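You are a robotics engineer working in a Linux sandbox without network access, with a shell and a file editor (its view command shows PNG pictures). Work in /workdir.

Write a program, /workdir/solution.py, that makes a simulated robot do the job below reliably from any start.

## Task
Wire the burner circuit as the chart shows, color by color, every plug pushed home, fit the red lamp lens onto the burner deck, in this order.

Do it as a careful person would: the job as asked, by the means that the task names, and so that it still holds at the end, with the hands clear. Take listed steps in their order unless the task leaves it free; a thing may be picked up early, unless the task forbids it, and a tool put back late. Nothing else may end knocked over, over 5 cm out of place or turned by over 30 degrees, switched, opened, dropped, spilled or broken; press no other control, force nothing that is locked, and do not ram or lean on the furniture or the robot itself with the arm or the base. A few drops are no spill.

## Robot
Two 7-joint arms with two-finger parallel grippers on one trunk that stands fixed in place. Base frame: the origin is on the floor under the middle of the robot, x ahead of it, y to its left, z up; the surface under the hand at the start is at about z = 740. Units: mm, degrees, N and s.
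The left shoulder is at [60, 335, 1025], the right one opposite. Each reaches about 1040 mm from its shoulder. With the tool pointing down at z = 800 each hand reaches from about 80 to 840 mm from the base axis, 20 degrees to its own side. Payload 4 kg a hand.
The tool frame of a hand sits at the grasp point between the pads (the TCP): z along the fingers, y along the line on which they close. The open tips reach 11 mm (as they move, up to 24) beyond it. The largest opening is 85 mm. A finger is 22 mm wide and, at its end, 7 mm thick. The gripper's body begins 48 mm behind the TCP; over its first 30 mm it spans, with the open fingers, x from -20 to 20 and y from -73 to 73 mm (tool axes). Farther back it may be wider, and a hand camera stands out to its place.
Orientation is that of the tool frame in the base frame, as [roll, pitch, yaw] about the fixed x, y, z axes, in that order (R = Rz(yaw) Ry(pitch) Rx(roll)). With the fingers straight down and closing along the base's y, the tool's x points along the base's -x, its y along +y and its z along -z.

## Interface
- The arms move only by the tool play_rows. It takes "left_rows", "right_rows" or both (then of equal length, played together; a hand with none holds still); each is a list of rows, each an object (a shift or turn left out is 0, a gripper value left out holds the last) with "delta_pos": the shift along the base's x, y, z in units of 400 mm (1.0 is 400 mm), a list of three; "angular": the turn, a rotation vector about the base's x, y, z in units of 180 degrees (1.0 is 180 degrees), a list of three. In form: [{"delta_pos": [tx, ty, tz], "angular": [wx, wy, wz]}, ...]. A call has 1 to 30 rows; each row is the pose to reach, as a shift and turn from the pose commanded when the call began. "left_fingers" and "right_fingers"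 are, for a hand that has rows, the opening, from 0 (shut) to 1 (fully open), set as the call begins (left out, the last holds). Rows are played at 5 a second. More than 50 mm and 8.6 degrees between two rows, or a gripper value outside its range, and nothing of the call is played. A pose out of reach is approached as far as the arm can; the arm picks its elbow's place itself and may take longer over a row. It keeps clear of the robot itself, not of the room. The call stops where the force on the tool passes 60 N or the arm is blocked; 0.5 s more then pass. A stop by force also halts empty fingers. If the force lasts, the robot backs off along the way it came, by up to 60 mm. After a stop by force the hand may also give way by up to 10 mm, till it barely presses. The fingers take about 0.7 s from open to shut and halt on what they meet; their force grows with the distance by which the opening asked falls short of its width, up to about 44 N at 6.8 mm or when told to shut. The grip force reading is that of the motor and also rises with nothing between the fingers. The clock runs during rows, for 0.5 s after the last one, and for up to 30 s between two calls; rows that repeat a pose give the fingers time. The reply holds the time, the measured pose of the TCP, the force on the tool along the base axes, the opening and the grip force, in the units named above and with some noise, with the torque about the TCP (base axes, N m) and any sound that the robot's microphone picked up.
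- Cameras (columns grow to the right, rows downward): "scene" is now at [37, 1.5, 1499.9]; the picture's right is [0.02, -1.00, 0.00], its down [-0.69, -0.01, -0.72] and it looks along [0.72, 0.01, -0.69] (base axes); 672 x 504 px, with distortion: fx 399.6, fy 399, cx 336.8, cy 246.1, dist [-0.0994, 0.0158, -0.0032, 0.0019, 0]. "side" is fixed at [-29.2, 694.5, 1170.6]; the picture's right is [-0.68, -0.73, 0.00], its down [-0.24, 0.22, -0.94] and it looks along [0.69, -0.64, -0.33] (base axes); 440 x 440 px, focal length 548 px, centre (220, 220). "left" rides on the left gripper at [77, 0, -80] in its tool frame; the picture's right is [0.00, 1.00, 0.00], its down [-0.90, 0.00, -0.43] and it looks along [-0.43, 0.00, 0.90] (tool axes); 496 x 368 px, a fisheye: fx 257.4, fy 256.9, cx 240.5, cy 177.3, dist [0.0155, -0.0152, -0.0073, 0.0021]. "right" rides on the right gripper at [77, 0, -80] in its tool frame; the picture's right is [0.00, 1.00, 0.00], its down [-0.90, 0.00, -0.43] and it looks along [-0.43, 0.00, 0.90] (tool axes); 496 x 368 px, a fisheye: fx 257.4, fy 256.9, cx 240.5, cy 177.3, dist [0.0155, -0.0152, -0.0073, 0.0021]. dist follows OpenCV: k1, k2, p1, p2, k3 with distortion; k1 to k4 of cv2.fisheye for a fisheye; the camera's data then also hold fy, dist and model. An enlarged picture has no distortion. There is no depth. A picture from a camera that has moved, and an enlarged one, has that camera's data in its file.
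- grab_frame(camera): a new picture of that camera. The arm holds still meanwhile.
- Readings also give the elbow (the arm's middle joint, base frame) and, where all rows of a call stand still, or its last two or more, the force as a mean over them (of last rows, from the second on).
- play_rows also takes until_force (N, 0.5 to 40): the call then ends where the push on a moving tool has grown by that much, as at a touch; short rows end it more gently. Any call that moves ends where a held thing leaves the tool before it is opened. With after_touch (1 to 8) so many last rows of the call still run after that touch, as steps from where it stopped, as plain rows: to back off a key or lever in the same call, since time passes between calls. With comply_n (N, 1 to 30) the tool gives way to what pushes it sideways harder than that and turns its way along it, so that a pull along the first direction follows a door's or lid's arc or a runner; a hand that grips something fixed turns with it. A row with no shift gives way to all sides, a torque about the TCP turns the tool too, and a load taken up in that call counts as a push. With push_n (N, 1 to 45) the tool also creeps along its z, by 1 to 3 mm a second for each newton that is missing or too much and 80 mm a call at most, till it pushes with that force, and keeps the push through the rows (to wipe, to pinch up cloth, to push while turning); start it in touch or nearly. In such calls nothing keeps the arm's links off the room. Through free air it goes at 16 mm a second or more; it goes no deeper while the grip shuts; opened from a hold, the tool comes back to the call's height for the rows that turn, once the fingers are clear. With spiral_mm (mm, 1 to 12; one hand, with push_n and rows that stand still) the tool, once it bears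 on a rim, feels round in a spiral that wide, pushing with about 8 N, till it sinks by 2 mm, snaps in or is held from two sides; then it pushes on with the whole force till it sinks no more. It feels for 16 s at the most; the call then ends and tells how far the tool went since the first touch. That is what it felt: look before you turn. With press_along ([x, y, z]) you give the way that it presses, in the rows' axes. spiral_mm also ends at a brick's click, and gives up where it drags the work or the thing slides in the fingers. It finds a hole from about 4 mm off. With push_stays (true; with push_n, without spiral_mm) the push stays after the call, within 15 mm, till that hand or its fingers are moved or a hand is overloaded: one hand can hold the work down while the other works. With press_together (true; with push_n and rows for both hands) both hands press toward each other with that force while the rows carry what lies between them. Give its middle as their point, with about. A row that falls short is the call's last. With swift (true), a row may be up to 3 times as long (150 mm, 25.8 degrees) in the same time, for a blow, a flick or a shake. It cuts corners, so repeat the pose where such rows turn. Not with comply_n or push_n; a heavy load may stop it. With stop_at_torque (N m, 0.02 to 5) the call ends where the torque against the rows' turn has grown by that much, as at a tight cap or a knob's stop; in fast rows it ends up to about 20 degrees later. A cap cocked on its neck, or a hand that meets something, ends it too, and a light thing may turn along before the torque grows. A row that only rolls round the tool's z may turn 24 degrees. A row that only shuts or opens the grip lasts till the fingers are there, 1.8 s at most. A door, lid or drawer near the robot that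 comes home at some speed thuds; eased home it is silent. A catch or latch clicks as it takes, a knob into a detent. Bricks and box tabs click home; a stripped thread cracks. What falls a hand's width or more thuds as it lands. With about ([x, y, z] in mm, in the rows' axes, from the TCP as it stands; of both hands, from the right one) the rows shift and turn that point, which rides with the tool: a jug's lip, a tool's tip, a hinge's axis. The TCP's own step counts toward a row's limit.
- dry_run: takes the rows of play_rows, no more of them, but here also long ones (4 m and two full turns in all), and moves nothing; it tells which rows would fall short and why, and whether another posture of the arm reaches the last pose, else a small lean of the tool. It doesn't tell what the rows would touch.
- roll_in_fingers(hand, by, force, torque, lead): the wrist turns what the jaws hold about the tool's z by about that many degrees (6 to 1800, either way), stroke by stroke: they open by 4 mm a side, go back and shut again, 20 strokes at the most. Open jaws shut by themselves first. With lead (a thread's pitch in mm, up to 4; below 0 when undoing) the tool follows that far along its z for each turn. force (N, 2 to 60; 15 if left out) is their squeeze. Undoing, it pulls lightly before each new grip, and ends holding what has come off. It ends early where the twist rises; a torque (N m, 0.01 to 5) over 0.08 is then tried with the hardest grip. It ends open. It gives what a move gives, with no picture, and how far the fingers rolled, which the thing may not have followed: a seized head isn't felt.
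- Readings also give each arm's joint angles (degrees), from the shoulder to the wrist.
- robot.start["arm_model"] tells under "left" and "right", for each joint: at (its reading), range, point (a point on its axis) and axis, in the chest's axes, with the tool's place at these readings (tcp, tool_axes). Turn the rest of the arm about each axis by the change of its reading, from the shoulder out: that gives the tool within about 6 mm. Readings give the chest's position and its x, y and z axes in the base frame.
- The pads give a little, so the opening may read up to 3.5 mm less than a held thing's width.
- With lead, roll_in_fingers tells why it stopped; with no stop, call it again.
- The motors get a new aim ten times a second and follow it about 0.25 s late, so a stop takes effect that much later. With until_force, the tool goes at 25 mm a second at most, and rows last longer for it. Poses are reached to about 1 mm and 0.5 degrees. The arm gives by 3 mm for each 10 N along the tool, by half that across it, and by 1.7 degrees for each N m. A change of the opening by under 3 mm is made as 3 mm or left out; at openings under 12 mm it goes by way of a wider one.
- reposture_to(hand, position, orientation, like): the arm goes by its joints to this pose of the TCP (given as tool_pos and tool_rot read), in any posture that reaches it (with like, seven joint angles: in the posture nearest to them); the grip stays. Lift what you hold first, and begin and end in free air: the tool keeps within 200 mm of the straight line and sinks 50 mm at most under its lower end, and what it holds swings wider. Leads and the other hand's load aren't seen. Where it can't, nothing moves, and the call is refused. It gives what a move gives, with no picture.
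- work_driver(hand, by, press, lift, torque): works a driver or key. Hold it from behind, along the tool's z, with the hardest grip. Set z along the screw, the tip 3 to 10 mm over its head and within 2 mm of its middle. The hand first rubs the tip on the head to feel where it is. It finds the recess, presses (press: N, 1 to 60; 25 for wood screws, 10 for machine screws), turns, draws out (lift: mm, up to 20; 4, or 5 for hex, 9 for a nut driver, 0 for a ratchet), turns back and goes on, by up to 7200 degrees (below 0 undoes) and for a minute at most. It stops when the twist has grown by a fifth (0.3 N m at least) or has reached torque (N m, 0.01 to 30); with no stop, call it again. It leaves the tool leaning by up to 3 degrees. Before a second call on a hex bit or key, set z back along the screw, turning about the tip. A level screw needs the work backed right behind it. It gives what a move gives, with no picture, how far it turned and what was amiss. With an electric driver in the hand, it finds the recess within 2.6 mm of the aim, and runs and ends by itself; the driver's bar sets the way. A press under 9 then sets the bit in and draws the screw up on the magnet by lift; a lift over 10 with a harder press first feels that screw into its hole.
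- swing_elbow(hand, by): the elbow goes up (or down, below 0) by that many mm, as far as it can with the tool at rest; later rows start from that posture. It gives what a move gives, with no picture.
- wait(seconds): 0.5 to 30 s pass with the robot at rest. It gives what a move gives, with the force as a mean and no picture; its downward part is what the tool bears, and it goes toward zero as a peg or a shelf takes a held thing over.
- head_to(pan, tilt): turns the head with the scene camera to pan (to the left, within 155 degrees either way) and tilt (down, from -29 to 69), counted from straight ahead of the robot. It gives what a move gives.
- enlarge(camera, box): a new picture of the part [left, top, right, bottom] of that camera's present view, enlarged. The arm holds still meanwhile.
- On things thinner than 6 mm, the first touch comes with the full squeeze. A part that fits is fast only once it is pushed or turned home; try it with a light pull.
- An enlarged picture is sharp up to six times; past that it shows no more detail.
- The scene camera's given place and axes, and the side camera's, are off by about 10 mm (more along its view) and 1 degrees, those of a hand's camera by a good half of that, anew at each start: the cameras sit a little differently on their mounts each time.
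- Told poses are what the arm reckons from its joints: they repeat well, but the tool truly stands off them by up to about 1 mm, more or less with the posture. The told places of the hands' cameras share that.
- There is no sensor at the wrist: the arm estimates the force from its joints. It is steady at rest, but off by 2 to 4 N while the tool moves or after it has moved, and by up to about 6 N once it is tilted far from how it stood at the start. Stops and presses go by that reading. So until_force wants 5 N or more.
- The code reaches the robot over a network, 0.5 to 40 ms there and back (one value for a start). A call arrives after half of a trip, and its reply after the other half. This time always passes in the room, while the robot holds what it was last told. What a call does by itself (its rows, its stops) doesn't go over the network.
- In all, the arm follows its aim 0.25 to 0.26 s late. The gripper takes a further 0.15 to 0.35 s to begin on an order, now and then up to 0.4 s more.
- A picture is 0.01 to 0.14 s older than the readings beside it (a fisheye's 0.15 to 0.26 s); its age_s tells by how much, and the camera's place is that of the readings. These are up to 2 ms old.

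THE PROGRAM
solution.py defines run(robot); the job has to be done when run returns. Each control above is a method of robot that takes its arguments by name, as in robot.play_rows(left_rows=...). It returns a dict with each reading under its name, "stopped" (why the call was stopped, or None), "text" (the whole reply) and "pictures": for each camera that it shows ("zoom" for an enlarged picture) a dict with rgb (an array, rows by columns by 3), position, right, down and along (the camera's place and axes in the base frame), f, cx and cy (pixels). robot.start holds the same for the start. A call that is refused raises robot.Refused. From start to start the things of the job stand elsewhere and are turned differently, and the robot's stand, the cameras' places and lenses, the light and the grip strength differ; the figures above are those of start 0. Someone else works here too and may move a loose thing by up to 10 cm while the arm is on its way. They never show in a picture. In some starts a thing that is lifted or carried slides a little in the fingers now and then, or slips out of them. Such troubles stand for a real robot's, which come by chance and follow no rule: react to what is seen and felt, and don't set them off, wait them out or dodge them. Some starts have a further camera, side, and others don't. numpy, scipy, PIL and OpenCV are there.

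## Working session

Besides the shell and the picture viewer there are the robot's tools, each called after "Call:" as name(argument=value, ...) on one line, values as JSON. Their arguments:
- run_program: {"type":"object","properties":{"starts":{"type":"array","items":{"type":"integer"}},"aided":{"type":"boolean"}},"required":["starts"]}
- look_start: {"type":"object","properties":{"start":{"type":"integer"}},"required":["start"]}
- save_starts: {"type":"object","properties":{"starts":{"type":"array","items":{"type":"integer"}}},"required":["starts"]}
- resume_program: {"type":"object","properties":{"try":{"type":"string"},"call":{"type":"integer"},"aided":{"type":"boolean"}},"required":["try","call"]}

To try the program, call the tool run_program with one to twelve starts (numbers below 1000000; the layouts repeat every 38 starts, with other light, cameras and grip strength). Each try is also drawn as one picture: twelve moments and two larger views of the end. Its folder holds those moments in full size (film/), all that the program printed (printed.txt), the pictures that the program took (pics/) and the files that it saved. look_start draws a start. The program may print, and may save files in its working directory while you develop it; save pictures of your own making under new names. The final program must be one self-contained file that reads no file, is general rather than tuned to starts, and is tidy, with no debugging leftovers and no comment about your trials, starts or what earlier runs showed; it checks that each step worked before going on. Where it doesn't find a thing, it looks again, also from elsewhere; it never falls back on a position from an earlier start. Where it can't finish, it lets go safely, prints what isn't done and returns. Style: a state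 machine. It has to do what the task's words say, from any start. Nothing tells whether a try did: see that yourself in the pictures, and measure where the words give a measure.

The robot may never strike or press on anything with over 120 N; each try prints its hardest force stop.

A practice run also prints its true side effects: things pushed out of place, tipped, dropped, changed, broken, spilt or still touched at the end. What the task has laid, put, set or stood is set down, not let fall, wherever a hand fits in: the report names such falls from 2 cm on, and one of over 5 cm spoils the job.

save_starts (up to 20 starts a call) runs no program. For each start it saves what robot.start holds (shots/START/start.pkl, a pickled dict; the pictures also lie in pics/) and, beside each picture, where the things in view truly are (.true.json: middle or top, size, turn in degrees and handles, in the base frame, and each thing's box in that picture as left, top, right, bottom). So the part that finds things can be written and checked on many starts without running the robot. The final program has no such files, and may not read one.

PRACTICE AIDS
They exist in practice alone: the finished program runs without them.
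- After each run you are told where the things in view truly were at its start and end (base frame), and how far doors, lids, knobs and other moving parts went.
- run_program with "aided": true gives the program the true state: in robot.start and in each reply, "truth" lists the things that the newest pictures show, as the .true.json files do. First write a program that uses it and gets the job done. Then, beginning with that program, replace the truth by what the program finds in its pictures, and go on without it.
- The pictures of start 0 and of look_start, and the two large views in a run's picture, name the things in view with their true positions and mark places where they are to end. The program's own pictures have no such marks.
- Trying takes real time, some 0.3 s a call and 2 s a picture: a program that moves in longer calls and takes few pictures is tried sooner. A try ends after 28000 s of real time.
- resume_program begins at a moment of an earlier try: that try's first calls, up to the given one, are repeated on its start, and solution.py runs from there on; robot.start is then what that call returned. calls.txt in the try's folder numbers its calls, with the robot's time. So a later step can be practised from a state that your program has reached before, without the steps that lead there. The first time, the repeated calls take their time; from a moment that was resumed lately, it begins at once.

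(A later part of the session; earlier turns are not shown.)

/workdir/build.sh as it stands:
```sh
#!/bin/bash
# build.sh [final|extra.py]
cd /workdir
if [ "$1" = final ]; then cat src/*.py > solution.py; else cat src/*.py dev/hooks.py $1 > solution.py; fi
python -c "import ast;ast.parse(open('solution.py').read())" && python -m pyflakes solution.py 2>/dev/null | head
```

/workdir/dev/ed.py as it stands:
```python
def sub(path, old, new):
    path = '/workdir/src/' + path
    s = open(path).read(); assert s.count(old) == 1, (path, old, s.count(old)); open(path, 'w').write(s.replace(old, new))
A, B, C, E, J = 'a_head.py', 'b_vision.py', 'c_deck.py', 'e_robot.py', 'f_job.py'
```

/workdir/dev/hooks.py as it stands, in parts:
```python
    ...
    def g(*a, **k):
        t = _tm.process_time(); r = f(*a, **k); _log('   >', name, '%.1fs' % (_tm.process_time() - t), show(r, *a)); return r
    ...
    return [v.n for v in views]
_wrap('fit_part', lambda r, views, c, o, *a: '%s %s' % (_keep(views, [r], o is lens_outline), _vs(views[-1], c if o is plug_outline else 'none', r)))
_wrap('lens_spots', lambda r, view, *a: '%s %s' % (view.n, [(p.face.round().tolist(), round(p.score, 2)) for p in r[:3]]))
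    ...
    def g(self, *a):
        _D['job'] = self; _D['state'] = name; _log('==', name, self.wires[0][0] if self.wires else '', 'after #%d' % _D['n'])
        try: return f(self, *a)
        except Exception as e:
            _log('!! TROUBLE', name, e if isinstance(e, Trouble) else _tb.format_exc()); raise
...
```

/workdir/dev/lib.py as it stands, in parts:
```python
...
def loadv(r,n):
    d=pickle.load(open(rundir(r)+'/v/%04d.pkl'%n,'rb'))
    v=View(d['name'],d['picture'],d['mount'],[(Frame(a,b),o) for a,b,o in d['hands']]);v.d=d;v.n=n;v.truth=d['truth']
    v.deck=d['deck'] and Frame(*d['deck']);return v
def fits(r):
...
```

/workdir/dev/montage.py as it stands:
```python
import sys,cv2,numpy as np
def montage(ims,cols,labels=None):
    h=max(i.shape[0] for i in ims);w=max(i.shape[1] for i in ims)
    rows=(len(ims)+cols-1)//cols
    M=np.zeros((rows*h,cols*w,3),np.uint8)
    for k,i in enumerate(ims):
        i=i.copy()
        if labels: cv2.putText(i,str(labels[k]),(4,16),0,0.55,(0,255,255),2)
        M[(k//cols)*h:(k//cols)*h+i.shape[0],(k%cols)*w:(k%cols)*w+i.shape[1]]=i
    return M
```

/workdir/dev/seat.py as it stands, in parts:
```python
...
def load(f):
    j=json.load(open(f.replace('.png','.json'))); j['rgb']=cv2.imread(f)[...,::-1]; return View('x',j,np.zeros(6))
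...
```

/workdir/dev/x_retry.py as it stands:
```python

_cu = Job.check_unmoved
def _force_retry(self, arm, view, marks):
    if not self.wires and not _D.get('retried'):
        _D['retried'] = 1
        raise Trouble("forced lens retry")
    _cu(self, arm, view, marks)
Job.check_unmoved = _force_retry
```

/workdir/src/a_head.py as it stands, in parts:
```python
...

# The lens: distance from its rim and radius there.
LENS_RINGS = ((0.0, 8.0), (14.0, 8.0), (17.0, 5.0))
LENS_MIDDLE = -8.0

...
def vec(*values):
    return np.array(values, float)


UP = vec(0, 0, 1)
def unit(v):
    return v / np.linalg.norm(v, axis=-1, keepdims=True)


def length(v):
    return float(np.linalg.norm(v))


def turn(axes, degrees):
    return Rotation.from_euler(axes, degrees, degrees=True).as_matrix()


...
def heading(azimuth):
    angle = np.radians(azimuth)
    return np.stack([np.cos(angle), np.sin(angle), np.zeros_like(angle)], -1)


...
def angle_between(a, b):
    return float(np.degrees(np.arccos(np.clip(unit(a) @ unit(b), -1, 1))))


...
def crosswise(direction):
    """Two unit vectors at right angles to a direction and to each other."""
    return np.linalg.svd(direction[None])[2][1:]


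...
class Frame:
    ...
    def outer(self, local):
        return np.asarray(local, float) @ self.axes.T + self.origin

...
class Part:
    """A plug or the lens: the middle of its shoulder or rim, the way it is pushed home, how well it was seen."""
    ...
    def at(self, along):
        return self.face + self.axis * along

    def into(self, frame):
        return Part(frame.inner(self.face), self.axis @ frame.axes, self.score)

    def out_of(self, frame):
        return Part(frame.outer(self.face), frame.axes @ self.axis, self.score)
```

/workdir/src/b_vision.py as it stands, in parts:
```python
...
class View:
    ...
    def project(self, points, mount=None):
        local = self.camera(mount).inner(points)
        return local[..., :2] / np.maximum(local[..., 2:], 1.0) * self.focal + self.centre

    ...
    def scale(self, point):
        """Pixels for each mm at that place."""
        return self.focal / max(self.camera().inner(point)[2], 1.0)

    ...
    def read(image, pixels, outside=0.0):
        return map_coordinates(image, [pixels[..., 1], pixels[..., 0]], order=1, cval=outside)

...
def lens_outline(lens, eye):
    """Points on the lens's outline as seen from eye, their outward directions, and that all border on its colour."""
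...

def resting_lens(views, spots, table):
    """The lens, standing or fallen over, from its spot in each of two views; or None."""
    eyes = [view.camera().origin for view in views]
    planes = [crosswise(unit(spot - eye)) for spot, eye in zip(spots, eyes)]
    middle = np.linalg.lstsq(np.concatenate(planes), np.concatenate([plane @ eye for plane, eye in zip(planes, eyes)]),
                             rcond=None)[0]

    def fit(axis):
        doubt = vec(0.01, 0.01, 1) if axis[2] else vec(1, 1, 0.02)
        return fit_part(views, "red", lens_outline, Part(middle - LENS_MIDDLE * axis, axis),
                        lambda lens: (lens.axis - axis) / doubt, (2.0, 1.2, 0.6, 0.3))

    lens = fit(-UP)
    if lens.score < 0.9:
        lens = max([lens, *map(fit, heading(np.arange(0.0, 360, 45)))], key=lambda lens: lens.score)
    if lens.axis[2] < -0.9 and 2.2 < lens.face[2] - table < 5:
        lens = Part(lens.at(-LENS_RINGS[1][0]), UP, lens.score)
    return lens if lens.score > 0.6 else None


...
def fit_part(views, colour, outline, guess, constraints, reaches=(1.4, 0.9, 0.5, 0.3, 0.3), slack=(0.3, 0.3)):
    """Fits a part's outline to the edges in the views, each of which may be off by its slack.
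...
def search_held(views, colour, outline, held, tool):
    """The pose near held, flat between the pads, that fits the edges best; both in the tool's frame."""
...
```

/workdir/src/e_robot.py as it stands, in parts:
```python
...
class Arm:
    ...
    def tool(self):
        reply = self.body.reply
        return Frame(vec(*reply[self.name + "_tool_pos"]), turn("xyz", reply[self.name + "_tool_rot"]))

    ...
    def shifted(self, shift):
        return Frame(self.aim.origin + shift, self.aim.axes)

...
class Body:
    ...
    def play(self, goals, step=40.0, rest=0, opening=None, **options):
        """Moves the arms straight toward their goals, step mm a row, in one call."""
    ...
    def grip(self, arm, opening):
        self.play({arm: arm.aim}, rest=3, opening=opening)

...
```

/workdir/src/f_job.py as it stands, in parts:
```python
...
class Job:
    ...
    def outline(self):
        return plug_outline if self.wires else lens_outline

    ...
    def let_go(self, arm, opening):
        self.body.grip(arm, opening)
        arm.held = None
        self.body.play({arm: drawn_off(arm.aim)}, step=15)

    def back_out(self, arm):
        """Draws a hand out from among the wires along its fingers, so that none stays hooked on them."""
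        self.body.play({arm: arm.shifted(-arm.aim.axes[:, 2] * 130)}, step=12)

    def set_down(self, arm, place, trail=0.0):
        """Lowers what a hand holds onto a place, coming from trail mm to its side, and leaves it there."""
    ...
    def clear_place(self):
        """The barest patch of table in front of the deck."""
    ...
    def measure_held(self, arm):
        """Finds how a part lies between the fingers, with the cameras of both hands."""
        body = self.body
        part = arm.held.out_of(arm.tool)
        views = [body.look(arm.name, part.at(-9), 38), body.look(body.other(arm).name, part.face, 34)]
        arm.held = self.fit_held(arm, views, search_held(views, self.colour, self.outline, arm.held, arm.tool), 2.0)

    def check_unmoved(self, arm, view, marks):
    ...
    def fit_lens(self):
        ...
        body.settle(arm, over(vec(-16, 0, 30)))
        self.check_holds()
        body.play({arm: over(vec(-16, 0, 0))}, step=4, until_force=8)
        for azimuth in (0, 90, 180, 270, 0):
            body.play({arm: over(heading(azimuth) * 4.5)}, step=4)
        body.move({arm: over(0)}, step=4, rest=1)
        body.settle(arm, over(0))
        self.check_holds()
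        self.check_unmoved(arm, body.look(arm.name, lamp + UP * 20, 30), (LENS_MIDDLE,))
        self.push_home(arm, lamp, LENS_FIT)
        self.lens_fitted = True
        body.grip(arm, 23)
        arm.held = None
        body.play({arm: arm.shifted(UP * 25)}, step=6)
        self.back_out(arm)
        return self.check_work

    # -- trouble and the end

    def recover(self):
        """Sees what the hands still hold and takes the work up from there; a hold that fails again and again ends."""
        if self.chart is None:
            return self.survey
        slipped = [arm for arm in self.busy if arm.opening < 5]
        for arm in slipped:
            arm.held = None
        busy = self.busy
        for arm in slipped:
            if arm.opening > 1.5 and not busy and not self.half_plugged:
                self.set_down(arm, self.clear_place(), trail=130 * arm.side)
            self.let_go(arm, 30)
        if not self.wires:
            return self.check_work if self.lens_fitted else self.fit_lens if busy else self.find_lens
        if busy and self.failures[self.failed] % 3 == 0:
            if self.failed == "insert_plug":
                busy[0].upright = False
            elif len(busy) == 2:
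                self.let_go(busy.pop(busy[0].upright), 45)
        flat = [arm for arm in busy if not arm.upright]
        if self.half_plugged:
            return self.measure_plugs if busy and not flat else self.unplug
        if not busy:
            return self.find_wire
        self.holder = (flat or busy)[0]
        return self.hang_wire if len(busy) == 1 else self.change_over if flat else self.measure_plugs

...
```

```bash
cd /workdir && cat > dev/l4.py <<'E'
import sys; sys.path.insert(0,'/workdir/dev')
from lib import *
items=pickle.load(open('/tmp/lens_items.pkl','rb'))
def mk(farplain,rim):
    def o(lens,eye):
        if angle_between(lens.face-eye,lens.axis)>45: return lens_outline(lens,eye)
        ring=heading(np.arange(0.,360,7.5))[:,:2]@crosswise(lens.axis)
        far=ring@(lens.face-eye)>0
        P=lens.at(-14)+8*ring; N=ring; pl=far&farplain
        if rim:
            away=unit(np.cross(lens.axis,np.cross(lens.face-eye,lens.axis)))
            a=heading(np.arange(-45.,46,7.5))[:,:2]@np.array([away,np.cross(lens.axis,away)])
            a=a*-1 if False else a
            # the side on which the rim stands out beyond the cap
            a=-a
            P=np.concatenate([P,lens.face+8*a]);N=np.concatenate([N,a]);pl=np.concatenate([pl,np.ones(len(a),bool)])
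        if farplain: pl[:48]=ring@(lens.face-eye)<0
        return P,N,pl
    return o
V={'old':lens_outline,'cap':mk(False,False),'capP':mk(True,False),'cap+rim':mk(False,True),'capP+rim':mk(True,True)}
def fit_held(views,o,tool,known,doubt):
    def constraints(fit):
        local = fit.into(tool)
        return np.concatenate([(local.face - known.face) / vec(doubt, 0.6, doubt),(local.axis - known.axis) / vec(doubt / 30, 0.02, doubt / 30)])
    return fit_part(views,'red',o,known.out_of(tool),constraints,np.geomspace(max(0.6*doubt,0.6),0.3,5),(0.1,0.8)).into(tool)
if __name__=='__main__':
  res={k:[] for k in V}; ims=[]
  for r,a,b,t,s in [i for i in items if i[2] and i[4]>0.1][int(sys.argv[1])::2]:
    rng=np.random.default_rng(a)
    F=fits(r); v=loadv(r,a); tool=v.hands[0 if v.name=='left' else 1][0]; h=F[a][0].into(tool); views=[v,loadv(r,b)]
    al=rng.uniform(0,6.28); g=Part(h.face+3*vec(np.cos(al),0,np.sin(al)),turn('y',rng.uniform(-5,5))@h.axis)
    line=''
    for k,o in V.items():
        f=fit_held(views,o,tool,search_held(views,'red',o,g,tool),2.0)
        d=f.face-h.face; an=np.degrees(np.arctan2(f.axis[0],f.axis[2])-np.arctan2(h.axis[0],h.axis[2]))
        res[k].append((d[0],d[1],d[2],an,f.score)); line+=' | %s %.1f %.1f s%.2f'%(k,length(d),an,f.score)
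    if max(abs(res[k][-1][3]) for k in V)>2 or s<0.7: print(r,a,s,line)
  for k in V:
    R=np.array(res[k]); print(k,'median',np.median(R,0),'p90 abs',np.percentile(abs(R),90,axis=0),'min score',R[:,4].min())
E
python dev/l4.py 0 > /tmp/o0 & python dev/l4.py 1 > /tmp/o1; wait; cat /tmp/o0 /tmp/o1
```

```text
029_start24 568 0.83  | old 0.0 0.1 s0.83 | cap 0.9 4.6 s0.77 | capP 0.9 4.6 s0.77 | cap+rim 0.3 0.8 s0.92 | capP+rim 0.3 0.9 s0.92
029_start24 689 0.62  | old 0.1 -0.6 s0.50 | cap 1.1 5.1 s0.75 | capP 1.1 5.1 s0.75 | cap+rim 0.1 0.4 s0.62 | capP+rim 0.1 0.5 s0.62
029_start24 785 0.81  | old 0.1 0.3 s0.81 | cap 1.3 6.1 s0.87 | capP 1.0 5.0 s0.93 | cap+rim 0.3 1.3 s0.81 | capP+rim 0.3 1.6 s0.96
029_start24 845 0.93  | old 0.1 0.1 s0.93 | cap 0.8 4.2 s0.80 | capP 1.1 5.5 s0.73 | cap+rim 0.3 1.1 s0.86 | capP+rim 0.3 1.2 s0.93
030_start24 58 1.0  | old 0.1 -0.5 s0.90 | cap 0.9 4.4 s0.67 | capP 0.9 4.4 s0.67 | cap+rim 0.3 0.8 s1.00 | capP+rim 0.2 0.3 s1.00
031_start24 58 0.83  | old 0.1 -0.1 s0.83 | cap 1.0 5.1 s0.77 | capP 1.0 5.1 s0.77 | cap+rim 0.4 1.1 s0.83 | capP+rim 0.4 1.0 s0.83
old median [-0.01 -0.    0.   -0.    0.88] p90 abs [0.04 0.06 0.07 0.42 1.  ] min score 0.5
cap median [-0.14 -0.01  0.16 -0.    0.89] p90 abs [0.86 0.07 0.41 4.77 0.97] min score 0.6666666666666666
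capP median [-0.14 -0.01  0.15 -0.01  0.92] p90 abs [0.92 0.07 0.42 5.05 0.97] min score 0.6666666666666666
cap+rim median [-0.06  0.    0.14  0.44  0.93] p90 abs [0.11 0.08 0.27 0.96 0.98] min score 0.625
capP+rim median [-0.07 -0.    0.14  0.39  0.93] p90 abs [0.13 0.08 0.3  0.97 0.98] min score 0.625
029_start22 653 0.88  | old 0.1 -0.1 s0.88 | cap 0.6 2.7 s0.89 | capP 0.6 2.7 s0.83 | cap+rim 0.1 -0.4 s0.91 | capP+rim 0.1 -0.3 s0.94
029_start24 598 0.71  | old 0.1 0.1 s0.86 | cap 0.8 4.2 s0.86 | capP 0.8 4.3 s0.86 | cap+rim 0.2 1.3 s0.93 | capP+rim 0.3 1.7 s0.93
029_start24 755 0.8  | old 0.1 -0.2 s0.80 | cap 1.0 5.0 s0.55 | capP 1.0 5.0 s0.55 | cap+rim 0.3 0.9 s0.80 | capP+rim 0.3 0.9 s0.80
029_start24 815 0.86  | old 0.3 -0.7 s0.86 | cap 0.9 4.5 s0.75 | capP 0.9 4.5 s0.75 | cap+rim 0.3 1.6 s0.95 | capP+rim 0.3 1.6 s0.95
036_start64 569 0.94  | old 0.1 -0.0 s0.94 | cap 0.4 2.2 s0.97 | capP 0.4 2.2 s1.00 | cap+rim 0.3 0.8 s0.94 | capP+rim 0.3 0.8 s0.94
040_start102624 617 0.47  | old 0.1 0.2 s0.47 | cap 1.5 6.1 s1.00 | capP 1.5 6.1 s1.00 | cap+rim 1.9 7.8 s0.79 | capP+rim 1.9 7.7 s0.79
old median [-0.    0.02 -0.   -0.05  0.93] p90 abs [0.05 0.09 0.1  0.29 1.  ] min score 0.4666666666666667
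cap median [-0.04  0.02  0.14  0.16  0.94] p90 abs [0.74 0.08 0.39 4.3  1.  ] min score 0.5454545454545454
capP median [-0.05  0.    0.14  0.09  0.94] p90 abs [0.74 0.09 0.41 4.38 1.  ] min score 0.5454545454545454
cap+rim median [-0.05  0.02  0.13  0.23  0.93] p90 abs [0.16 0.07 0.26 1.03 1.  ] min score 0.7647058823529411
capP+rim median [-0.07  0.01  0.12  0.22  0.93] p90 abs [0.16 0.08 0.29 1.2  1.  ] min score 0.7647058823529411
```

```bash
cd /workdir && cat > dev/l5.py <<'E'
import sys; sys.path.insert(0,'/workdir/dev')
from l4 import *
o=V[sys.argv[1]]
rng=np.random.default_rng(0)
prev=None; fa=0;n=0;hit=0;tot=0
for r,a,b,t,s in items:
    if int(r[:3])<30: continue
    F=fits(r); v=loadv(r,a); tool=v.hands[0 if v.name=='left' else 1][0]; h=F[a][0].into(tool)
    if b:
        views=[v,loadv(r,b)]
        prev=(r,fit_held(views,o,tool,search_held(views,'red',o,h,tool),2.0))
    elif prev and prev[0]==r:
        out=[]
        for k in (0,1,1):
            al=rng.uniform(0,6.28); g=prev[1]; g=Part(g.face+k*2.5*vec(np.cos(al),0,np.sin(al)),turn('y',k*rng.uniform(-4,4))@g.axis)
            same=fit_held([v],o,tool,g,0.2); now=search_held([v],'red',o,g,tool); ns=fit_held([v],o,tool,now,0.2).score
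            def dist(m,p=now):
                A,B=(tool.outer(q.at(m)) for q in (g,p)); return abs(v.project(A)-v.project(B)).max()/v.scale(A)
            alarm=same.score<0.65 and dist(-14)>1.3 and (same.score<0.2 or ns>same.score)
            if k==0: fa+=alarm;n+=1
            elif dist(-14,prev[1])>1.5: hit+=alarm;tot+=1
            out.append('s%.2f n%.2f cap%.1f true%.1f %s'%(same.score,ns,dist(-14),dist(-14,prev[1]),'ALARM' if alarm else '     '))
        print('    ',r,a,' | '.join(out))
print(fa,n,hit,tot)
E
python dev/l5.py cap+rim > /tmp/o0 & python dev/l5.py capP+rim > /tmp/o1; wait; cat /tmp/o0; tail -1 /tmp/o1
```

```text
     030_start22 71 s0.88 n0.88 cap0.1 true0.0       | s0.11 n0.90 cap3.1 true3.3 ALARM | s0.20 n0.90 cap1.6 true1.5 ALARM
     030_start24 70 s0.95 n0.93 cap0.3 true0.0       | s0.36 n0.93 cap2.8 true3.2 ALARM | s0.63 n0.93 cap0.6 true0.4      
     030_start33 71 s0.98 n0.98 cap0.2 true0.0       | s0.10 n0.98 cap1.3 true1.2 ALARM | s0.66 n0.98 cap0.1 true0.1      
     030_start34 69 s0.95 n0.95 cap0.0 true0.0       | s0.11 n0.95 cap3.0 true3.0 ALARM | s0.33 n0.95 cap2.7 true2.6 ALARM
     031_start22 71 s0.91 n0.90 cap0.2 true0.0       | s0.68 n0.86 cap0.9 true1.0       | s0.10 n0.88 cap2.7 true2.6 ALARM
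     031_start24 70 s0.23 n1.00 cap1.3 true0.0 ALARM | s0.70 n1.00 cap0.8 true2.1       | s0.14 n1.00 cap3.2 true1.9 ALARM
     031_start6 69 s0.70 n0.92 cap0.3 true0.0       | s0.36 n0.92 cap1.2 true1.5       | s0.33 n0.92 cap2.3 true2.2 ALARM
     034_start48 581 s0.98 n0.89 cap0.1 true0.0       | s0.67 n0.93 cap1.4 true1.3       | s0.11 n0.93 cap1.5 true1.7 ALARM
     034_start49 573 s0.68 n0.63 cap0.3 true0.0       | s0.53 n0.62 cap0.4 true0.6       | s0.23 n0.74 cap1.5 true1.2 ALARM
     034_start49 587 s0.93 n0.91 cap0.1 true0.0       | s0.17 n0.93 cap1.9 true2.0 ALARM | s0.30 n0.93 cap2.8 true2.7 ALARM
     034_start50 572 s0.81 n0.81 cap0.0 true0.0       | s0.33 n0.81 cap2.4 true2.4 ALARM | s0.63 n0.83 cap0.6 true0.7      
     034_start51 579 s0.98 n0.98 cap0.2 true0.0       | s0.77 n0.98 cap0.3 true0.6       | s0.37 n0.98 cap3.7 true3.4 ALARM
     034_start53 573 s1.00 n1.00 cap0.0 true0.0       | s0.31 n1.00 cap2.0 true1.9 ALARM | s0.40 n1.00 cap3.5 true3.5 ALARM
     034_start54 575 s0.89 n0.89 cap0.1 true0.0       | s0.11 n0.87 cap1.6 true1.5 ALARM | s0.16 n0.87 cap2.8 true2.8 ALARM
     034_start60 576 s0.93 n0.96 cap0.3 true0.0       | s0.14 n0.93 cap2.6 true2.8 ALARM | s0.29 n0.96 cap2.4 true2.1 ALARM
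     034_start62 581 s0.91 n0.91 cap0.2 true0.0       | s0.14 n0.91 cap1.2 true1.4       | s0.65 n0.91 cap0.7 true0.9      
     036_start1005 578 s0.76 n0.72 cap0.1 true0.0       | s0.76 n0.74 cap0.2 true0.1       | s0.30 n0.73 cap1.2 true1.3      
     036_start2033 598 s0.93 n0.93 cap0.1 true0.0       | s0.91 n0.91 cap1.0 true1.2       | s0.38 n0.80 cap2.4 true2.3 ALARM
     036_start64 580 s0.84 n0.84 cap0.6 true0.0       | s0.23 n0.75 cap2.5 true1.6 ALARM | s0.39 n0.50 cap1.9 true0.9 ALARM
     036_start66 577 s0.61 n0.66 cap0.3 true0.0       | s0.25 n0.70 cap1.9 true2.0 ALARM | s0.49 n0.62 cap0.6 true0.6      
     036_start66 591 s0.55 n0.58 cap0.4 true0.0       | s0.11 n0.64 cap1.4 true1.5 ALARM | s0.19 n0.53 cap2.1 true2.0 ALARM
     036_start66 605 s0.57 n0.64 cap0.2 true0.0       | s0.21 n0.54 cap2.9 true3.0 ALARM | s0.35 n0.56 cap2.8 true2.6 ALARM
     036_start66 619 s0.69 n0.51 cap0.3 true0.0       | s0.24 n0.51 cap1.3 true1.2       | s0.47 n0.49 cap0.7 true0.9      
     036_start66 633 s0.25 n0.65 cap0.4 true0.0       | s0.31 n0.69 cap3.1 true2.6 ALARM | s0.50 n0.70 cap0.5 true0.6      
     040_start102624 613 s0.16 n0.64 cap1.7 true0.0 ALARM | s0.71 n0.74 cap0.1 true1.7       | s0.23 n0.74 cap3.2 true1.6 ALARM
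     040_start102624 613 s0.16 n0.64 cap1.7 true0.0 ALARM | s0.27 n0.69 cap0.6 true2.2       | s0.45 n0.72 cap0.8 true0.8      
     040_start102624 628 s0.95 n0.71 cap0.1 true0.0       | s0.69 n0.74 cap1.2 true1.1       | s0.93 n0.98 cap0.3 true0.3      
     040_start102624 737 s1.00 n1.00 cap0.1 true0.0       | s0.67 n1.00 cap1.0 true0.8       | s0.72 n1.00 cap0.4 true0.6      
     040_start54 606 s0.95 n0.95 cap0.1 true0.0       | s0.67 n0.95 cap0.5 true0.7       | s0.07 n0.96 cap1.6 true1.4 ALARM
     040_start72216 605 s0.95 n0.95 cap0.4 true0.0       | s0.32 n0.95 cap3.6 true3.3 ALARM | s0.66 n0.95 cap0.1 true0.5      
     040_start79818 608 s0.74 n0.79 cap0.1 true0.0       | s0.35 n0.77 cap2.3 true2.2 ALARM | s0.31 n0.77 cap1.3 true1.4      
3 31 30 33
2 31 29 33
```

```bash
cd /workdir && cp -r src src_v7 && python - <<'E'
exec(open('/workdir/dev/ed.py').read())
sub(A,'''# The lens: distance from its rim and radius there.
LENS_RINGS = ((0.0, 8.0), (14.0, 8.0), (17.0, 5.0))
''','''# The lens: its wall, then its rings as distance from the rim and radius there.
LENS_WALL, LENS_RADIUS = 14.0, 8.0
LENS_RINGS = ((0.0, LENS_RADIUS), (LENS_WALL, LENS_RADIUS), (17.0, 5.0))
''')
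sub(B,'lens.at(-LENS_RINGS[1][0])','lens.at(-LENS_WALL)')
sub(B,'''def resting_lens(''','''def held_lens_outline(lens, eye):
    """Like lens_outline; but from behind, the whole edge of the cap and the bit of rim that shows past the wall."""
    if angle_between(lens.face - eye, lens.axis) > 45:
        return lens_outline(lens, eye)
    across = unit(np.cross(lens.axis, lens.face - eye))
    plane = np.array([np.cross(lens.axis, across), across])
    cap, rim = (heading(angles)[:, :2] @ plane for angles in (np.arange(0.0, 360, 10), np.arange(-44.0, 45, 8)))
    points = np.concatenate([lens.at(-LENS_WALL) + LENS_RADIUS * cap, lens.face + LENS_RADIUS * rim])
    return points, np.concatenate([cap, rim]), np.arange(len(points)) >= len(cap)


def resting_lens(''')
sub(J,'return plug_outline if self.wires else lens_outline','return plug_outline if self.wires else held_lens_outline')
sub(J,'30), (LENS_MIDDLE,))','30), (-LENS_WALL,))')
sub(J,'''        self.lens_fitted = True
        body.grip(arm, 23)
        arm.held = None
        body.play({arm: arm.shifted(UP * 25)}, step=6)
        self.back_out(arm)
        return self.check_work
''','''        self.lens_fitted = True
        self.leave_lens(arm)
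        return self.check_work

    def leave_lens(self, arm):
        """Opens the fingers just enough and takes them off the lens."""
        self.body.grip(arm, 23)
        arm.held = None
        self.body.play({arm: arm.shifted(UP * 25)}, step=6)
        self.back_out(arm)
''')
sub(J,'''        for arm in slipped:
            if arm.opening > 1.5 and not busy and not self.half_plugged:
                self.set_down(arm, self.clear_place(), trail=130 * arm.side)
            self.let_go(arm, 30)
        if not self.wires:
            return self.check_work if self.lens_fitted else self.fit_lens if busy else self.find_lens
''','''        if not self.wires:
            for arm in slipped:
                self.leave_lens(arm)
            return self.check_work if self.lens_fitted else self.fit_lens if busy else self.find_lens
        for arm in slipped:
            if arm.opening > 1.5 and not busy and not self.half_plugged:
                self.set_down(arm, self.clear_place(), trail=130 * arm.side)
            self.let_go(arm, 30)
''')
sub('/workdir/dev/hooks.py',"o is lens_outline)","o is not plug_outline)")
E
python - <<'E'
import re
s=open('/workdir/dev/l4.py').read()
s=s.replace("V={'old':lens_outline,'cap':mk(False,False),'capP':mk(True,False),'cap+rim':mk(False,True),'capP+rim':mk(True,True)}","V={'cap+rim':mk(False,True),'new':held_lens_outline}")
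open('/workdir/dev/l4.py','w').write(s)
E
(python dev/l4.py 0; python dev/l5.py new | tail -1) > /tmp/o0 & python dev/l4.py 1 > /tmp/o1; wait; cat /tmp/o0 /tmp/o1; ./build.sh dev/x_retry.py; awk 'length>120' src/*.py
```

```text
029_start24 689 0.62  | cap+rim 0.1 0.4 s0.62 | new 0.1 0.4 s0.75
cap+rim median [-0.06  0.    0.14  0.44  0.93] p90 abs [0.11 0.08 0.27 0.96 0.98] min score 0.625
new median [-0.05 -0.01  0.13  0.43  0.92] p90 abs [0.08 0.08 0.24 0.92 0.97] min score 0.75
2 31 30 33
040_start102624 617 0.47  | cap+rim 1.9 7.8 s0.79 | new 0.2 0.4 s0.40
cap+rim median [-0.05  0.02  0.13  0.23  0.93] p90 abs [0.16 0.07 0.26 1.03 1.  ] min score 0.7647058823529411
new median [-0.03  0.01  0.1   0.25  0.94] p90 abs [0.09 0.09 0.22 0.77 1.  ] min score 0.4Traceback (most recent call last):
  File "<stdin>", line 55, in <module>
  File "<string>", line 3, in sub
FileNotFoundError: [Errno 2] No such file or directory: '/workdir/src//workdir/dev/hooks.py'
```

```bash
cd /workdir && sed -i 's/o is lens_outline)/o is not plug_outline)/' dev/hooks.py && python - <<'E'
exec(open('/workdir/dev/ed.py').read())
sub(J,'''        arm.held = self.fit_held(arm, views, search_held(views, self.colour, self.outline, arm.held, arm.tool), 2.0)
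''','''        guess = search_held(views, self.colour, self.outline, arm.held, arm.tool)

        def fit_from(swing):
            axis = turn("y", swing) @ guess.axis
            return self.fit_held(arm, views, Part(guess.at(-14) + 14 * axis, axis), 2.0)

        arm.held = fit_from(0)
        if arm.held.score < 0.65:
            arm.held = max([arm.held, *map(fit_from, (-8, 8))], key=lambda fit: fit.score)
''')
E
cat > dev/l6.py <<'E'
import sys; sys.path.insert(0,'/workdir/dev')
from lib import *
import re,os
def fit_held(views,c,o,tool,known,doubt):
    def constraints(fit):
        local = fit.into(tool)
        return np.concatenate([(local.face - known.face) / vec(doubt, 0.6, doubt),(local.axis - known.axis) / vec(doubt / 30, 0.02, doubt / 30)])
    return fit_part(views,c,o,known.out_of(tool),constraints,np.geomspace(max(0.6*doubt,0.6),0.3,5),(0.1,0.8)).into(tool)
items=[];N=0
for d in sorted(glob.glob('/workdir/runs/*')):
    if not os.path.exists(d+'/log.txt') or int(os.path.basename(d)[:3])<29: continue
    r=os.path.basename(d);st=''
    for l in open(d+'/log.txt'):
        if l.startswith('=='): st=l.split()[1]
        m=re.search(r'fit_part \S+ \[(\d+), (\d+)\] .* tilt ([\d.]+) .* s([\d.]+)(.*)',l)
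        if m and st in('fit_lens','measure_plugs'):
            N+=1
            if float(m[4])<0.66: items.append((r,int(m[1]),int(m[2]),st,float(m[4]),m[5]))
print(N,len(items))
for r,a,b,st,s,tr in items[int(sys.argv[1])::2]:
    F=fits(r); v=loadv(r,a); tool=v.hands[0 if v.name=='left' else 1][0]; h=F[a][0].into(tool); views=[v,loadv(r,b)]
    o=held_lens_outline if st=='fit_lens' else plug_outline; c=v.d['colour']
    g=search_held(views,c,o,h,tool); line=''
    for sw in (0,-8,8):
        ax=turn('y',sw)@g.axis; f=fit_held(views,c,o,tool,Part(g.at(-14)+14*ax,ax),2.0)
        line+=' | %.1f %.1f s%.2f'%(length(f.face-h.face),angle_between(f.axis,h.axis),f.score)
    print(r,a,st[:5],c,s,line,tr)
E
python dev/l6.py 0 > /tmp/o0 & python dev/l6.py 1 > /tmp/o1; wait; cat /tmp/o0 /tmp/o1
```

```text
335 6
029_start20 306 measu orange 0.45  | 0.1 0.3 s0.76 | 1.4 5.0 s0.35 | 2.8 5.8 s0.32  err[ 1.3 -0.2 -0.1] truetilt 1
029_start24 689 fit_l red 0.62  | 0.1 0.4 s0.75 | 2.2 8.8 s0.38 | 0.3 1.5 s0.75 
034_start51 302 measu orange 0.53  | 0.1 0.1 s0.53 | 2.1 7.8 s0.39 | 2.4 7.8 s0.29  err[ 0.5  0.3 -0. ] truetilt 0
335 6
029_start24 613 fit_l red 0.0  | 12.3 11.1 s0.00 | 11.3 17.6 s0.00 | 13.0 3.8 s0.00 
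029_start34 306 measu orange 0.5  | 0.1 0.3 s0.50 | 2.1 6.7 s0.39 | 1.9 10.3 s0.46  err[-0.6 -0.5  0.3] truetilt 0
040_start102624 617 fit_l red 0.47  | 1.9 7.9 s0.79 | 0.2 0.4 s0.53 | 2.0 8.0 s0.79 
```

```bash
cd /workdir && python - <<'E'
exec(open('/workdir/dev/ed.py').read())
sub(J,'''
        def fit_from(swing):
            axis = turn("y", swing) @ guess.axis
            return self.fit_held(arm, views, Part(guess.at(-14) + 14 * axis, axis), 2.0)

        arm.held = fit_from(0)
        if arm.held.score < 0.65:
            arm.held = max([arm.held, *map(fit_from, (-8, 8))], key=lambda fit: fit.score)
''','''        for swing in (0, -8, 8, 0):
            axis = turn("y", swing) @ guess.axis
            arm.held = self.fit_held(arm, views, Part(guess.at(-14) + 14 * axis, axis), 2.0)
            if arm.held.score > 0.65:
                break
''')
sub(J,'''        """Finds how a part lies between the fingers, with the cameras of both hands."""
''','''        """Finds how a part lies between the fingers, with the cameras of both hands.

        A poor fit is tried again from a tilt to either side, and stands if neither gives a good one.
        """
''')
E
./build.sh dev/x_retry.py; awk 'length>120' src/*.py; grep -n "fit_lens\|find_lens" runs/040_start102624/log.txt | head -3; grep -n "== find_lens" runs/040_start79818/log.txt
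```

```text
576:== find_lens  after #558
596:== fit_lens  after #582
611:!! TROUBLE fit_lens forced lens retry
571:== find_lens  after #553
```

Call:
run_program(starts=[102624,79818], aided=true)

```text
start 102624: the program ran to its end; ended at 928 s after 642 calls; force stops 0; side effects: none; picture: runs/041_start102624/film.png
truly, at the start (base frame, mm): black wire middle [686.0, 338.0, 743.0]; black bullet plug middle [713.0, 250.0, 745.0], turned -154.0 degrees; black bullet plug middle [751.0, 274.0, 745.0], turned 37.0 degrees; red wire middle [507.0, 419.0, 744.0]; red bullet plug middle [524.0, 328.0, 746.0], turned 68.0 degrees; red bullet plug middle [568.0, 351.0, 746.0], turned 167.0 degrees; orange wire middle [528.0, 357.0, 743.0]; orange bullet plug middle [486.0, 276.0, 745.0], turned -7.0 degrees; orange bullet plug middle [529.0, 266.0, 745.0], turned -9.0 degrees; yellow wire middle [609.0, -309.0, 743.0]; yellow bullet plug middle [640.0, -222.0, 745.0], turned -30.0 degrees; yellow bullet plug middle [677.0, -247.0, 745.0], turned -29.0 degrees; blue wire middle [499.0, -303.0, 743.0]; blue bullet plug middle [485.0, -213.0, 745.0], turned 159.0 degrees; blue bullet plug middle [529.0, -217.0, 745.0], turned 6.0 degrees; burner deck middle [548.0, 45.0, 764.0], turned -90.0 degrees
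truly, at the end (base frame, mm): black wire middle [596.0, 177.0, 813.0]; black bullet plug middle [548.0, 131.0, 791.0], turned -168.0 degrees; black bullet plug middle [574.0, 195.0, 787.0], turned 178.0 degrees; red wire middle [563.0, 149.0, 816.0]; red bullet plug middle [528.0, 195.0, 787.0], turned -115.0 degrees; red bullet plug middle [514.0, 131.0, 791.0], turned 108.0 degrees; orange wire middle [601.0, 112.0, 797.0]; orange bullet plug middle [548.0, 103.0, 791.0], turned -119.0 degrees; orange bullet plug middle [607.0, 77.0, 787.0], turned 111.0 degrees; yellow wire middle [601.0, 55.0, 817.0]; yellow bullet plug middle [569.0, 17.0, 787.0], turned 1.0 degrees; yellow bullet plug middle [548.0, 75.0, 791.0], turned 110.0 degrees; blue wire middle [567.0, 61.0, 827.0]; blue bullet plug middle [535.0, 17.0, 787.0], turned -5.0 degrees; blue bullet plug middle [514.0, 75.0, 791.0], turned 103.0 degrees; burner deck middle [548.0, 45.0, 764.0], turned -90.0 degrees
the left arm fell short of its goal
the left arm fell short of its goal
the left arm fell short of its goal
forced lens retry

start 79818: the program ran to its end; ended at 880 s after 629 calls; force stops 0; side effects: none; picture: runs/041_start79818/film.png
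truly, at the start (base frame, mm): black wire middle [652.0, 431.0, 743.0]; black bullet plug middle [626.0, 343.0, 745.0], turned 172.0 degrees; black bullet plug middle [670.0, 342.0, 745.0], turned 3.0 degrees; red wire middle [588.0, 370.0, 743.0]; red bullet plug middle [540.0, 292.0, 745.0], turned 158.0 degrees; red bullet plug middle [582.0, 279.0, 745.0], turned -8.0 degrees; orange wire middle [412.0, 381.0, 743.0]; orange bullet plug middle [418.0, 290.0, 745.0], turned 24.0 degrees; orange bullet plug middle [460.0, 303.0, 745.0], turned 21.0 degrees; yellow wire middle [777.0, -286.0, 743.0]; yellow bullet plug middle [748.0, -199.0, 745.0], turned 8.0 degrees; yellow bullet plug middle [792.0, -196.0, 745.0], turned 8.0 degrees; blue wire middle [573.0, -268.0, 743.0]; blue bullet plug middle [561.0, -178.0, 745.0], turned 157.0 degrees; blue bullet plug middle [605.0, -183.0, 745.0], turned 5.0 degrees; burner deck middle [598.0, 45.0, 764.0], turned -90.0 degrees
truly, at the end (base frame, mm): black wire middle [651.0, 174.0, 816.0]; black bullet plug middle [598.0, 131.0, 791.0], turned 173.0 degrees; black bullet plug middle [624.0, 195.0, 787.0], turned 179.0 degrees; red wire middle [616.0, 144.0, 817.0]; red bullet plug middle [578.0, 195.0, 787.0], turned -166.0 degrees; red bullet plug middle [564.0, 131.0, 791.0], turned 108.0 degrees; orange wire middle [650.0, 113.0, 799.0]; orange bullet plug middle [598.0, 103.0, 791.0], turned -122.0 degrees; orange bullet plug middle [657.0, 77.0, 787.0], turned 112.0 degrees; yellow wire middle [647.0, 54.0, 810.0]; yellow bullet plug middle [619.0, 17.0, 787.0], turned 2.0 degrees; yellow bullet plug middle [598.0, 75.0, 791.0], turned 95.0 degrees; blue wire middle [617.0, 57.0, 845.0]; blue bullet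 plug middle [564.0, 75.0, 791.0], turned 38.0 degrees; blue bullet plug middle [585.0, 17.0, 787.0], turned 8.0 degrees; burner deck middle [598.0, 45.0, 764.0], turned -90.0 degrees
forced lens retry
```

```bash
cd /workdir && grep -n -B7 -A4 "fell short" runs/041_start102624/log.txt | cut -c1-330; sed -n '/== fit_lens/,$p' runs/041_start102624/log.txt | cut -c1-170
```

```text
72-  #75 129s swin L[ 326.9  222.  1099.5] F[-1. -1. -0.] w10.9 sw77 q[103 -47  33 122  41  74 144]   
73-  #76 131s play L[326.5 262.4 998.8] F[-0. -2.  0.] w10.9 sw87 R[396.  116.8 954.4] F[ 1.  1. -2.] w10.9 sw75   
74-  #77 132s swin L[327.2 262.5 998.9] F[-0.  0.  1.] w10.9 sw121 q[125 -70  30 138  56  93 120]   
75-  #78 135s play L[377.  -26.1 999.6] F[-1. -1. -1.] w10.9 sw70 R[ 377.2 -165.5  999.7] F[ 1.  3. -1.] w10.9 sw95   
76-  #79 137s swin R[ 377.5 -165.2 1000.1] F[1. 1. 0.] w10.9 sw54 q[ -58   39 -115  130   59   50  134]   
77-  #80 139s play L[378.7 -32.5 937.8] F[-0. -1. -1.] w10.9 sw46 q[175 -41  96 122  82  53  97] R[ 332.5 -133.7 1101.9] F[ 0.  1. -2.] w10.9 sw47 q[ -42   30 -114  101   34   82  146]  {'left hand out of reach, approached as fa': 'row 5 (row 5: joint 1 at its end (1 is at the shoulder); short by 18.0'} 
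78-  #81 140s play L[380.  -32.6 934.8] F[-1. -2. -0.] w10.9 sw55 q[176 -47  91 122  85  61  95] R[ 331.2 -133.7 1101.5] F[ 0.  1. -2.] w10.9 sw47 q[ -42   30 -114  101   34   82  145]  {'left hand out of reach, approached as fa': 'row 1 (row 1: joint 1 at its end (1 is at the shoulder); short by 16.0'} 
79:!! TROUBLE change_over the left arm fell short of its goal
80-== recover black after #81
81-== change_over black after #81
82-  #82 142s play L[ 379.2   28.1 1025.5] F[-1. -1. -1.] w10.9 sw59 R[ 331.2 -173.9 1000.3] F[0. 0. 0.] w10.9 sw49   
83-  #83 143s play L[ 376.7  -26.1 1000.3] F[-0. -0. -1.] w10.9 sw54 R[ 377.5 -164.9  999.3] F[-1.  2.  1.] w10.9 sw53   
84-  #84 144s play L[377.5 -33.1 934.8] F[-0. -2.  0.] w10.9 sw54 q[176 -46  92 123  85  60  95] R[ 332.  -133.5 1101.4] F[ 1. -0. -0.] w10.9 sw45 q[ -43   29 -113  101   33   81  147]  {'left hand out of reach, approached as fa': 'row 5 (row 5: joint 1 at its end (1 is at the shoulder); short by 15.0'} 
85-  #85 145s play L[378.3 -32.6 933.7] F[-1. -3.  0.] w10.9 sw54 q[176 -47  92 123  85  60  95] R[ 332.  -133.6 1101.1] F[ 2.  0. -0.] w10.9 sw46 q[ -43   30 -114  102   33   81  147]  {'left hand out of reach, approached as fa': 'row 1 (row 1: joint 1 at its end (1 is at the shoulder); short by 14.0'} 
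86:!! TROUBLE change_over the left arm fell short of its goal
87-== recover black after #85
88-== change_over black after #85
89-  #86 146s play L[ 378.3   27.3 1023.7] F[-1. -2. -1.] w10.9 sw58 R[ 331.4 -174.  1001.4] F[0. 1. 0.] w10.9 sw49   
90-  #87 148s play L[377.5 -26.  999.9] F[-0. -2. -0.] w10.9 sw53 R[ 377.4 -165.2 1000.2] F[ 1.  0. -1.] w10.9 sw52   
91-  #88 149s play L[378.3 -33.4 936.6] F[-1. -2. -0.] w10.9 sw54 q[176 -46  91 122  84  60  96] R[ 331.4 -133.8 1101.8] F[ 1.  1. -1.] w10.9 sw44 q[ -44   28 -114  101   32   81  147]  {'left hand out of reach, approached as fa': 'row 5 (row 5: joint 1 at its end (1 is at the shoulder); short by 17.0'} 
92-  #89 150s play L[379.3 -33.1 935.4] F[-1. -1.  0.] w10.9 sw54 q[175 -46  92 122  85  60  96] R[ 332.4 -133.5 1101.4] F[ 1.  1. -0.] w10.4 sw44 q[ -43   29 -113  101   32   81  148]  {'left hand out of reach, approached as fa': 'row 1 (row 1: joint 1 at its end (1 is at the shoulder); short by 16.0'} 
93:!! TROUBLE change_over the left arm fell short of its goal
94-== recover black after #89
95-  #90 152s play L[379.  -33.3 935.6] F[-1. -2.  1.] w45.2 sw54   
96-  #91 153s play L[321.4  16.1 978.7] F[ 0. -2.  0.] w45.2 sw51   
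97-== hang_wire black after #91
== fit_lens  after #592
  #593 848s play R[ 435.9 -207.   962.3] F[-3.  2.  1.] w15.6 sw16   
  #594 850s swin R[ 436.4 -207.   961.8] F[-1.  2.  0.] w15.6 sw45 q[ -13   39  -78  109   60   85 -134]   
  #595 854s play L[574.6 221.  968.4] F[-1. -1.  0.] w20.1 sw85 R[575.4 113.1 968. ] F[-1.  1.  0.] w15.6 sw65   
   > fit_part 0.2s [596, 597] [582.8 115.  946.6] tilt 9.3 az 192 s0.44
   > fit_part 0.2s [596, 597] [582.1 114.8 946. ] tilt 16.5 az 193 s0.18
   > fit_part 0.2s [596, 597] [583.4 115.1 946.7] tilt 1.4 az 182 s0.94
  #598 857s swin L[574.7 221.  968.4] F[ 1. -2. -1.] w20.1 sw111 q[ -39   84 -122  109   93   89  148]   
  #599 858s play L[420.5 324.4 969.2] F[ 1. -1. -0.] w20.1 sw125   
  #600 860s play R[577.4 112.  849.4] F[ 0.  1. -0.] w15.6 sw64   
  #601 862s play R[577.4 112.5 819.9] F[-0.  1.  2.] w15.6 sw63 REL[-16.1  -0.   12.7] {'until_force': 8}  
  #602 864s play R[598.2 112.5 819.5] F[-1.  2.  1.] w15.6 sw64 REL[ 4.7 -0.1 12.3]   
  #603 865s play R[593.5 116.8 819.5] F[-0.  1.  0.] w15.6 sw64 REL[-0.   4.2 12.3]   
  #604 866s play R[588.7 111.8 819.8] F[-1.  1.  0.] w15.6 sw63 REL[-4.8 -0.8 12.6]   
  #605 867s play R[593.2 108.5 819.3] F[0. 2. 1.] w15.6 sw63 REL[-0.3 -4.  12.1]   
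  #606 868s play R[598.2 112.7 819.4] F[-0.  2.  1.] w15.6 sw63 REL[ 4.7  0.1 12.2]   
  #607 869s play R[593.8 112.5 819.2] F[0. 1. 0.] w15.6 sw63 REL[ 0.3 -0.1 12. ]   
!! TROUBLE fit_lens forced lens retry
== recover  after #608
== fit_lens  after #608
  #609 872s play R[539.8 100.8 937.5] F[-0.  0.  1.] w15.6 sw62   
  #610 872s play R[539.4 101.8 962.1] F[-0.  1.  0.] w15.6 sw63   
  #611 875s play L[575.  221.4 968. ] F[-2.  0. -0.] w20.1 sw112 R[573.4 112.5 967.3] F[-1.  1.  1.] w15.6 sw64   
   > fit_part 0.2s [612, 613] [581.5 114.2 945.9] tilt 8.3 az 190 s0.38
   > fit_part 0.2s [612, 613] [581.  114.1 945.9] tilt 15.4 az 190 s0.25
   > fit_part 0.2s [612, 613] [582.2 114.3 946.1] tilt 0.4 az 116 s0.82
  #614 878s play L[419.2 325.1 969. ] F[-0. -1.  1.] w20.1 sw126   
  #615 880s play R[577.1 112.8 849.6] F[-2.  1.  1.] w15.6 sw62   
  #616 882s play R[577.2 113.  820. ] F[-2.  2.  1.] w15.6 sw62 REL[-16.   -0.1  12.7] {'until_force': 8}  
  #617 884s play R[597.8 112.4 819.5] F[-2.  2.  1.] w15.6 sw64 REL[ 4.6 -0.7 12.2]   
  #618 885s play R[592.4 117.2 819.2] F[-1. -0. -1.] w15.6 sw63 REL[-0.8  4.1 11.9]   
  #619 886s play R[588.8 112.5 819.9] F[0. 1. 0.] w15.6 sw63 REL[-4.4 -0.6 12.6]   
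  #620 887s play R[593.5 108.7 819.9] F[-2.  1. -1.] w15.6 sw63 REL[ 0.3 -4.4 12.6]   
  #621 888s play R[597.7 112.5 819.8] F[-2.  1. -0.] w15.6 sw63 REL[ 4.5 -0.6 12.5]   
  #622 889s play R[593.1 112.9 819.9] F[-0.  0.  1.] w15.6 sw63 REL[-0.1 -0.2 12.6]   
   > fit_part 0.1s [623] [602.1 114.5 798.7] tilt 0.1 az 99 s1.00
  #624 891s play R[594.4 113.2 808.7] F[1. 2. 7.] w15.6 sw62 REL[1.6 0.1 1.4] {'push_n': 7}  
  #625 893s play R[594.2 113.3 808.5] F[ 0.  1. 18.] w15.6 sw62 REL[1.7 0.4 1.3] {'push_n': 18}  
  #626 896s play R[594.4 113.2 807. ] F[-1. -1. 27.] w15.6 sw61 REL[ 2.2  0.3 -0.1] {'push_n': 28} {'heard': 'snap'} 
  #627 898s play R[594.5 113.2 806.7] F[-1. -1. 28.] w15.6 sw61 REL[ 2.2  0.4 -0.4] {'push_n': 28}  
  #628 900s play R[594.8 113.3 807.1] F[4. 5. 1.] w15.6 sw61 REL[ 1.9  0.2 -0.2] {'push_n': 2}  
  #629 902s play R[594.6 113.4 807.4] F[-2.  2.  1.] w23.6 sw61 REL[1.7 0.3 0.1]   
  #630 904s play R[593.1 112.5 832.2] F[ 0.  2. -1.] w23.6 sw61   
  #631 907s play R[538.7 101.1 949.7] F[-1.  1. -0.] w23.6 sw60   
== check_work  after #631
  #632 907s play L[419.7 324.7 969.1] F[ 0. -1.  0.] w20.1 sw125   
  #633 918s repo R[ 420.  -135.   968.9] F[-0.  0. -0.] w23.6 sw78 q[ -38   58 -112  131   84   68  114]   
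== finish  after #638
  #639 921s play L[419.7 324.7 969. ] F[-0. -0.  0.] w29.9 sw125   
  #640 923s repo L[ 380.2  439.8 1019.5] F[ 0. -1. -0.] w29.9 sw80 q[ -88   53 -126  125   62   80  118]   
  #641 925s play R[ 420.  -134.9  969. ] F[-0.  0. -0.] w30.4 sw78   
  #642 928s repo R[ 380.3 -440.2 1019.7] F[-1.  2.  2.] w30.4 sw80 q[ -88   53 -127  125   62   81  118]   
```

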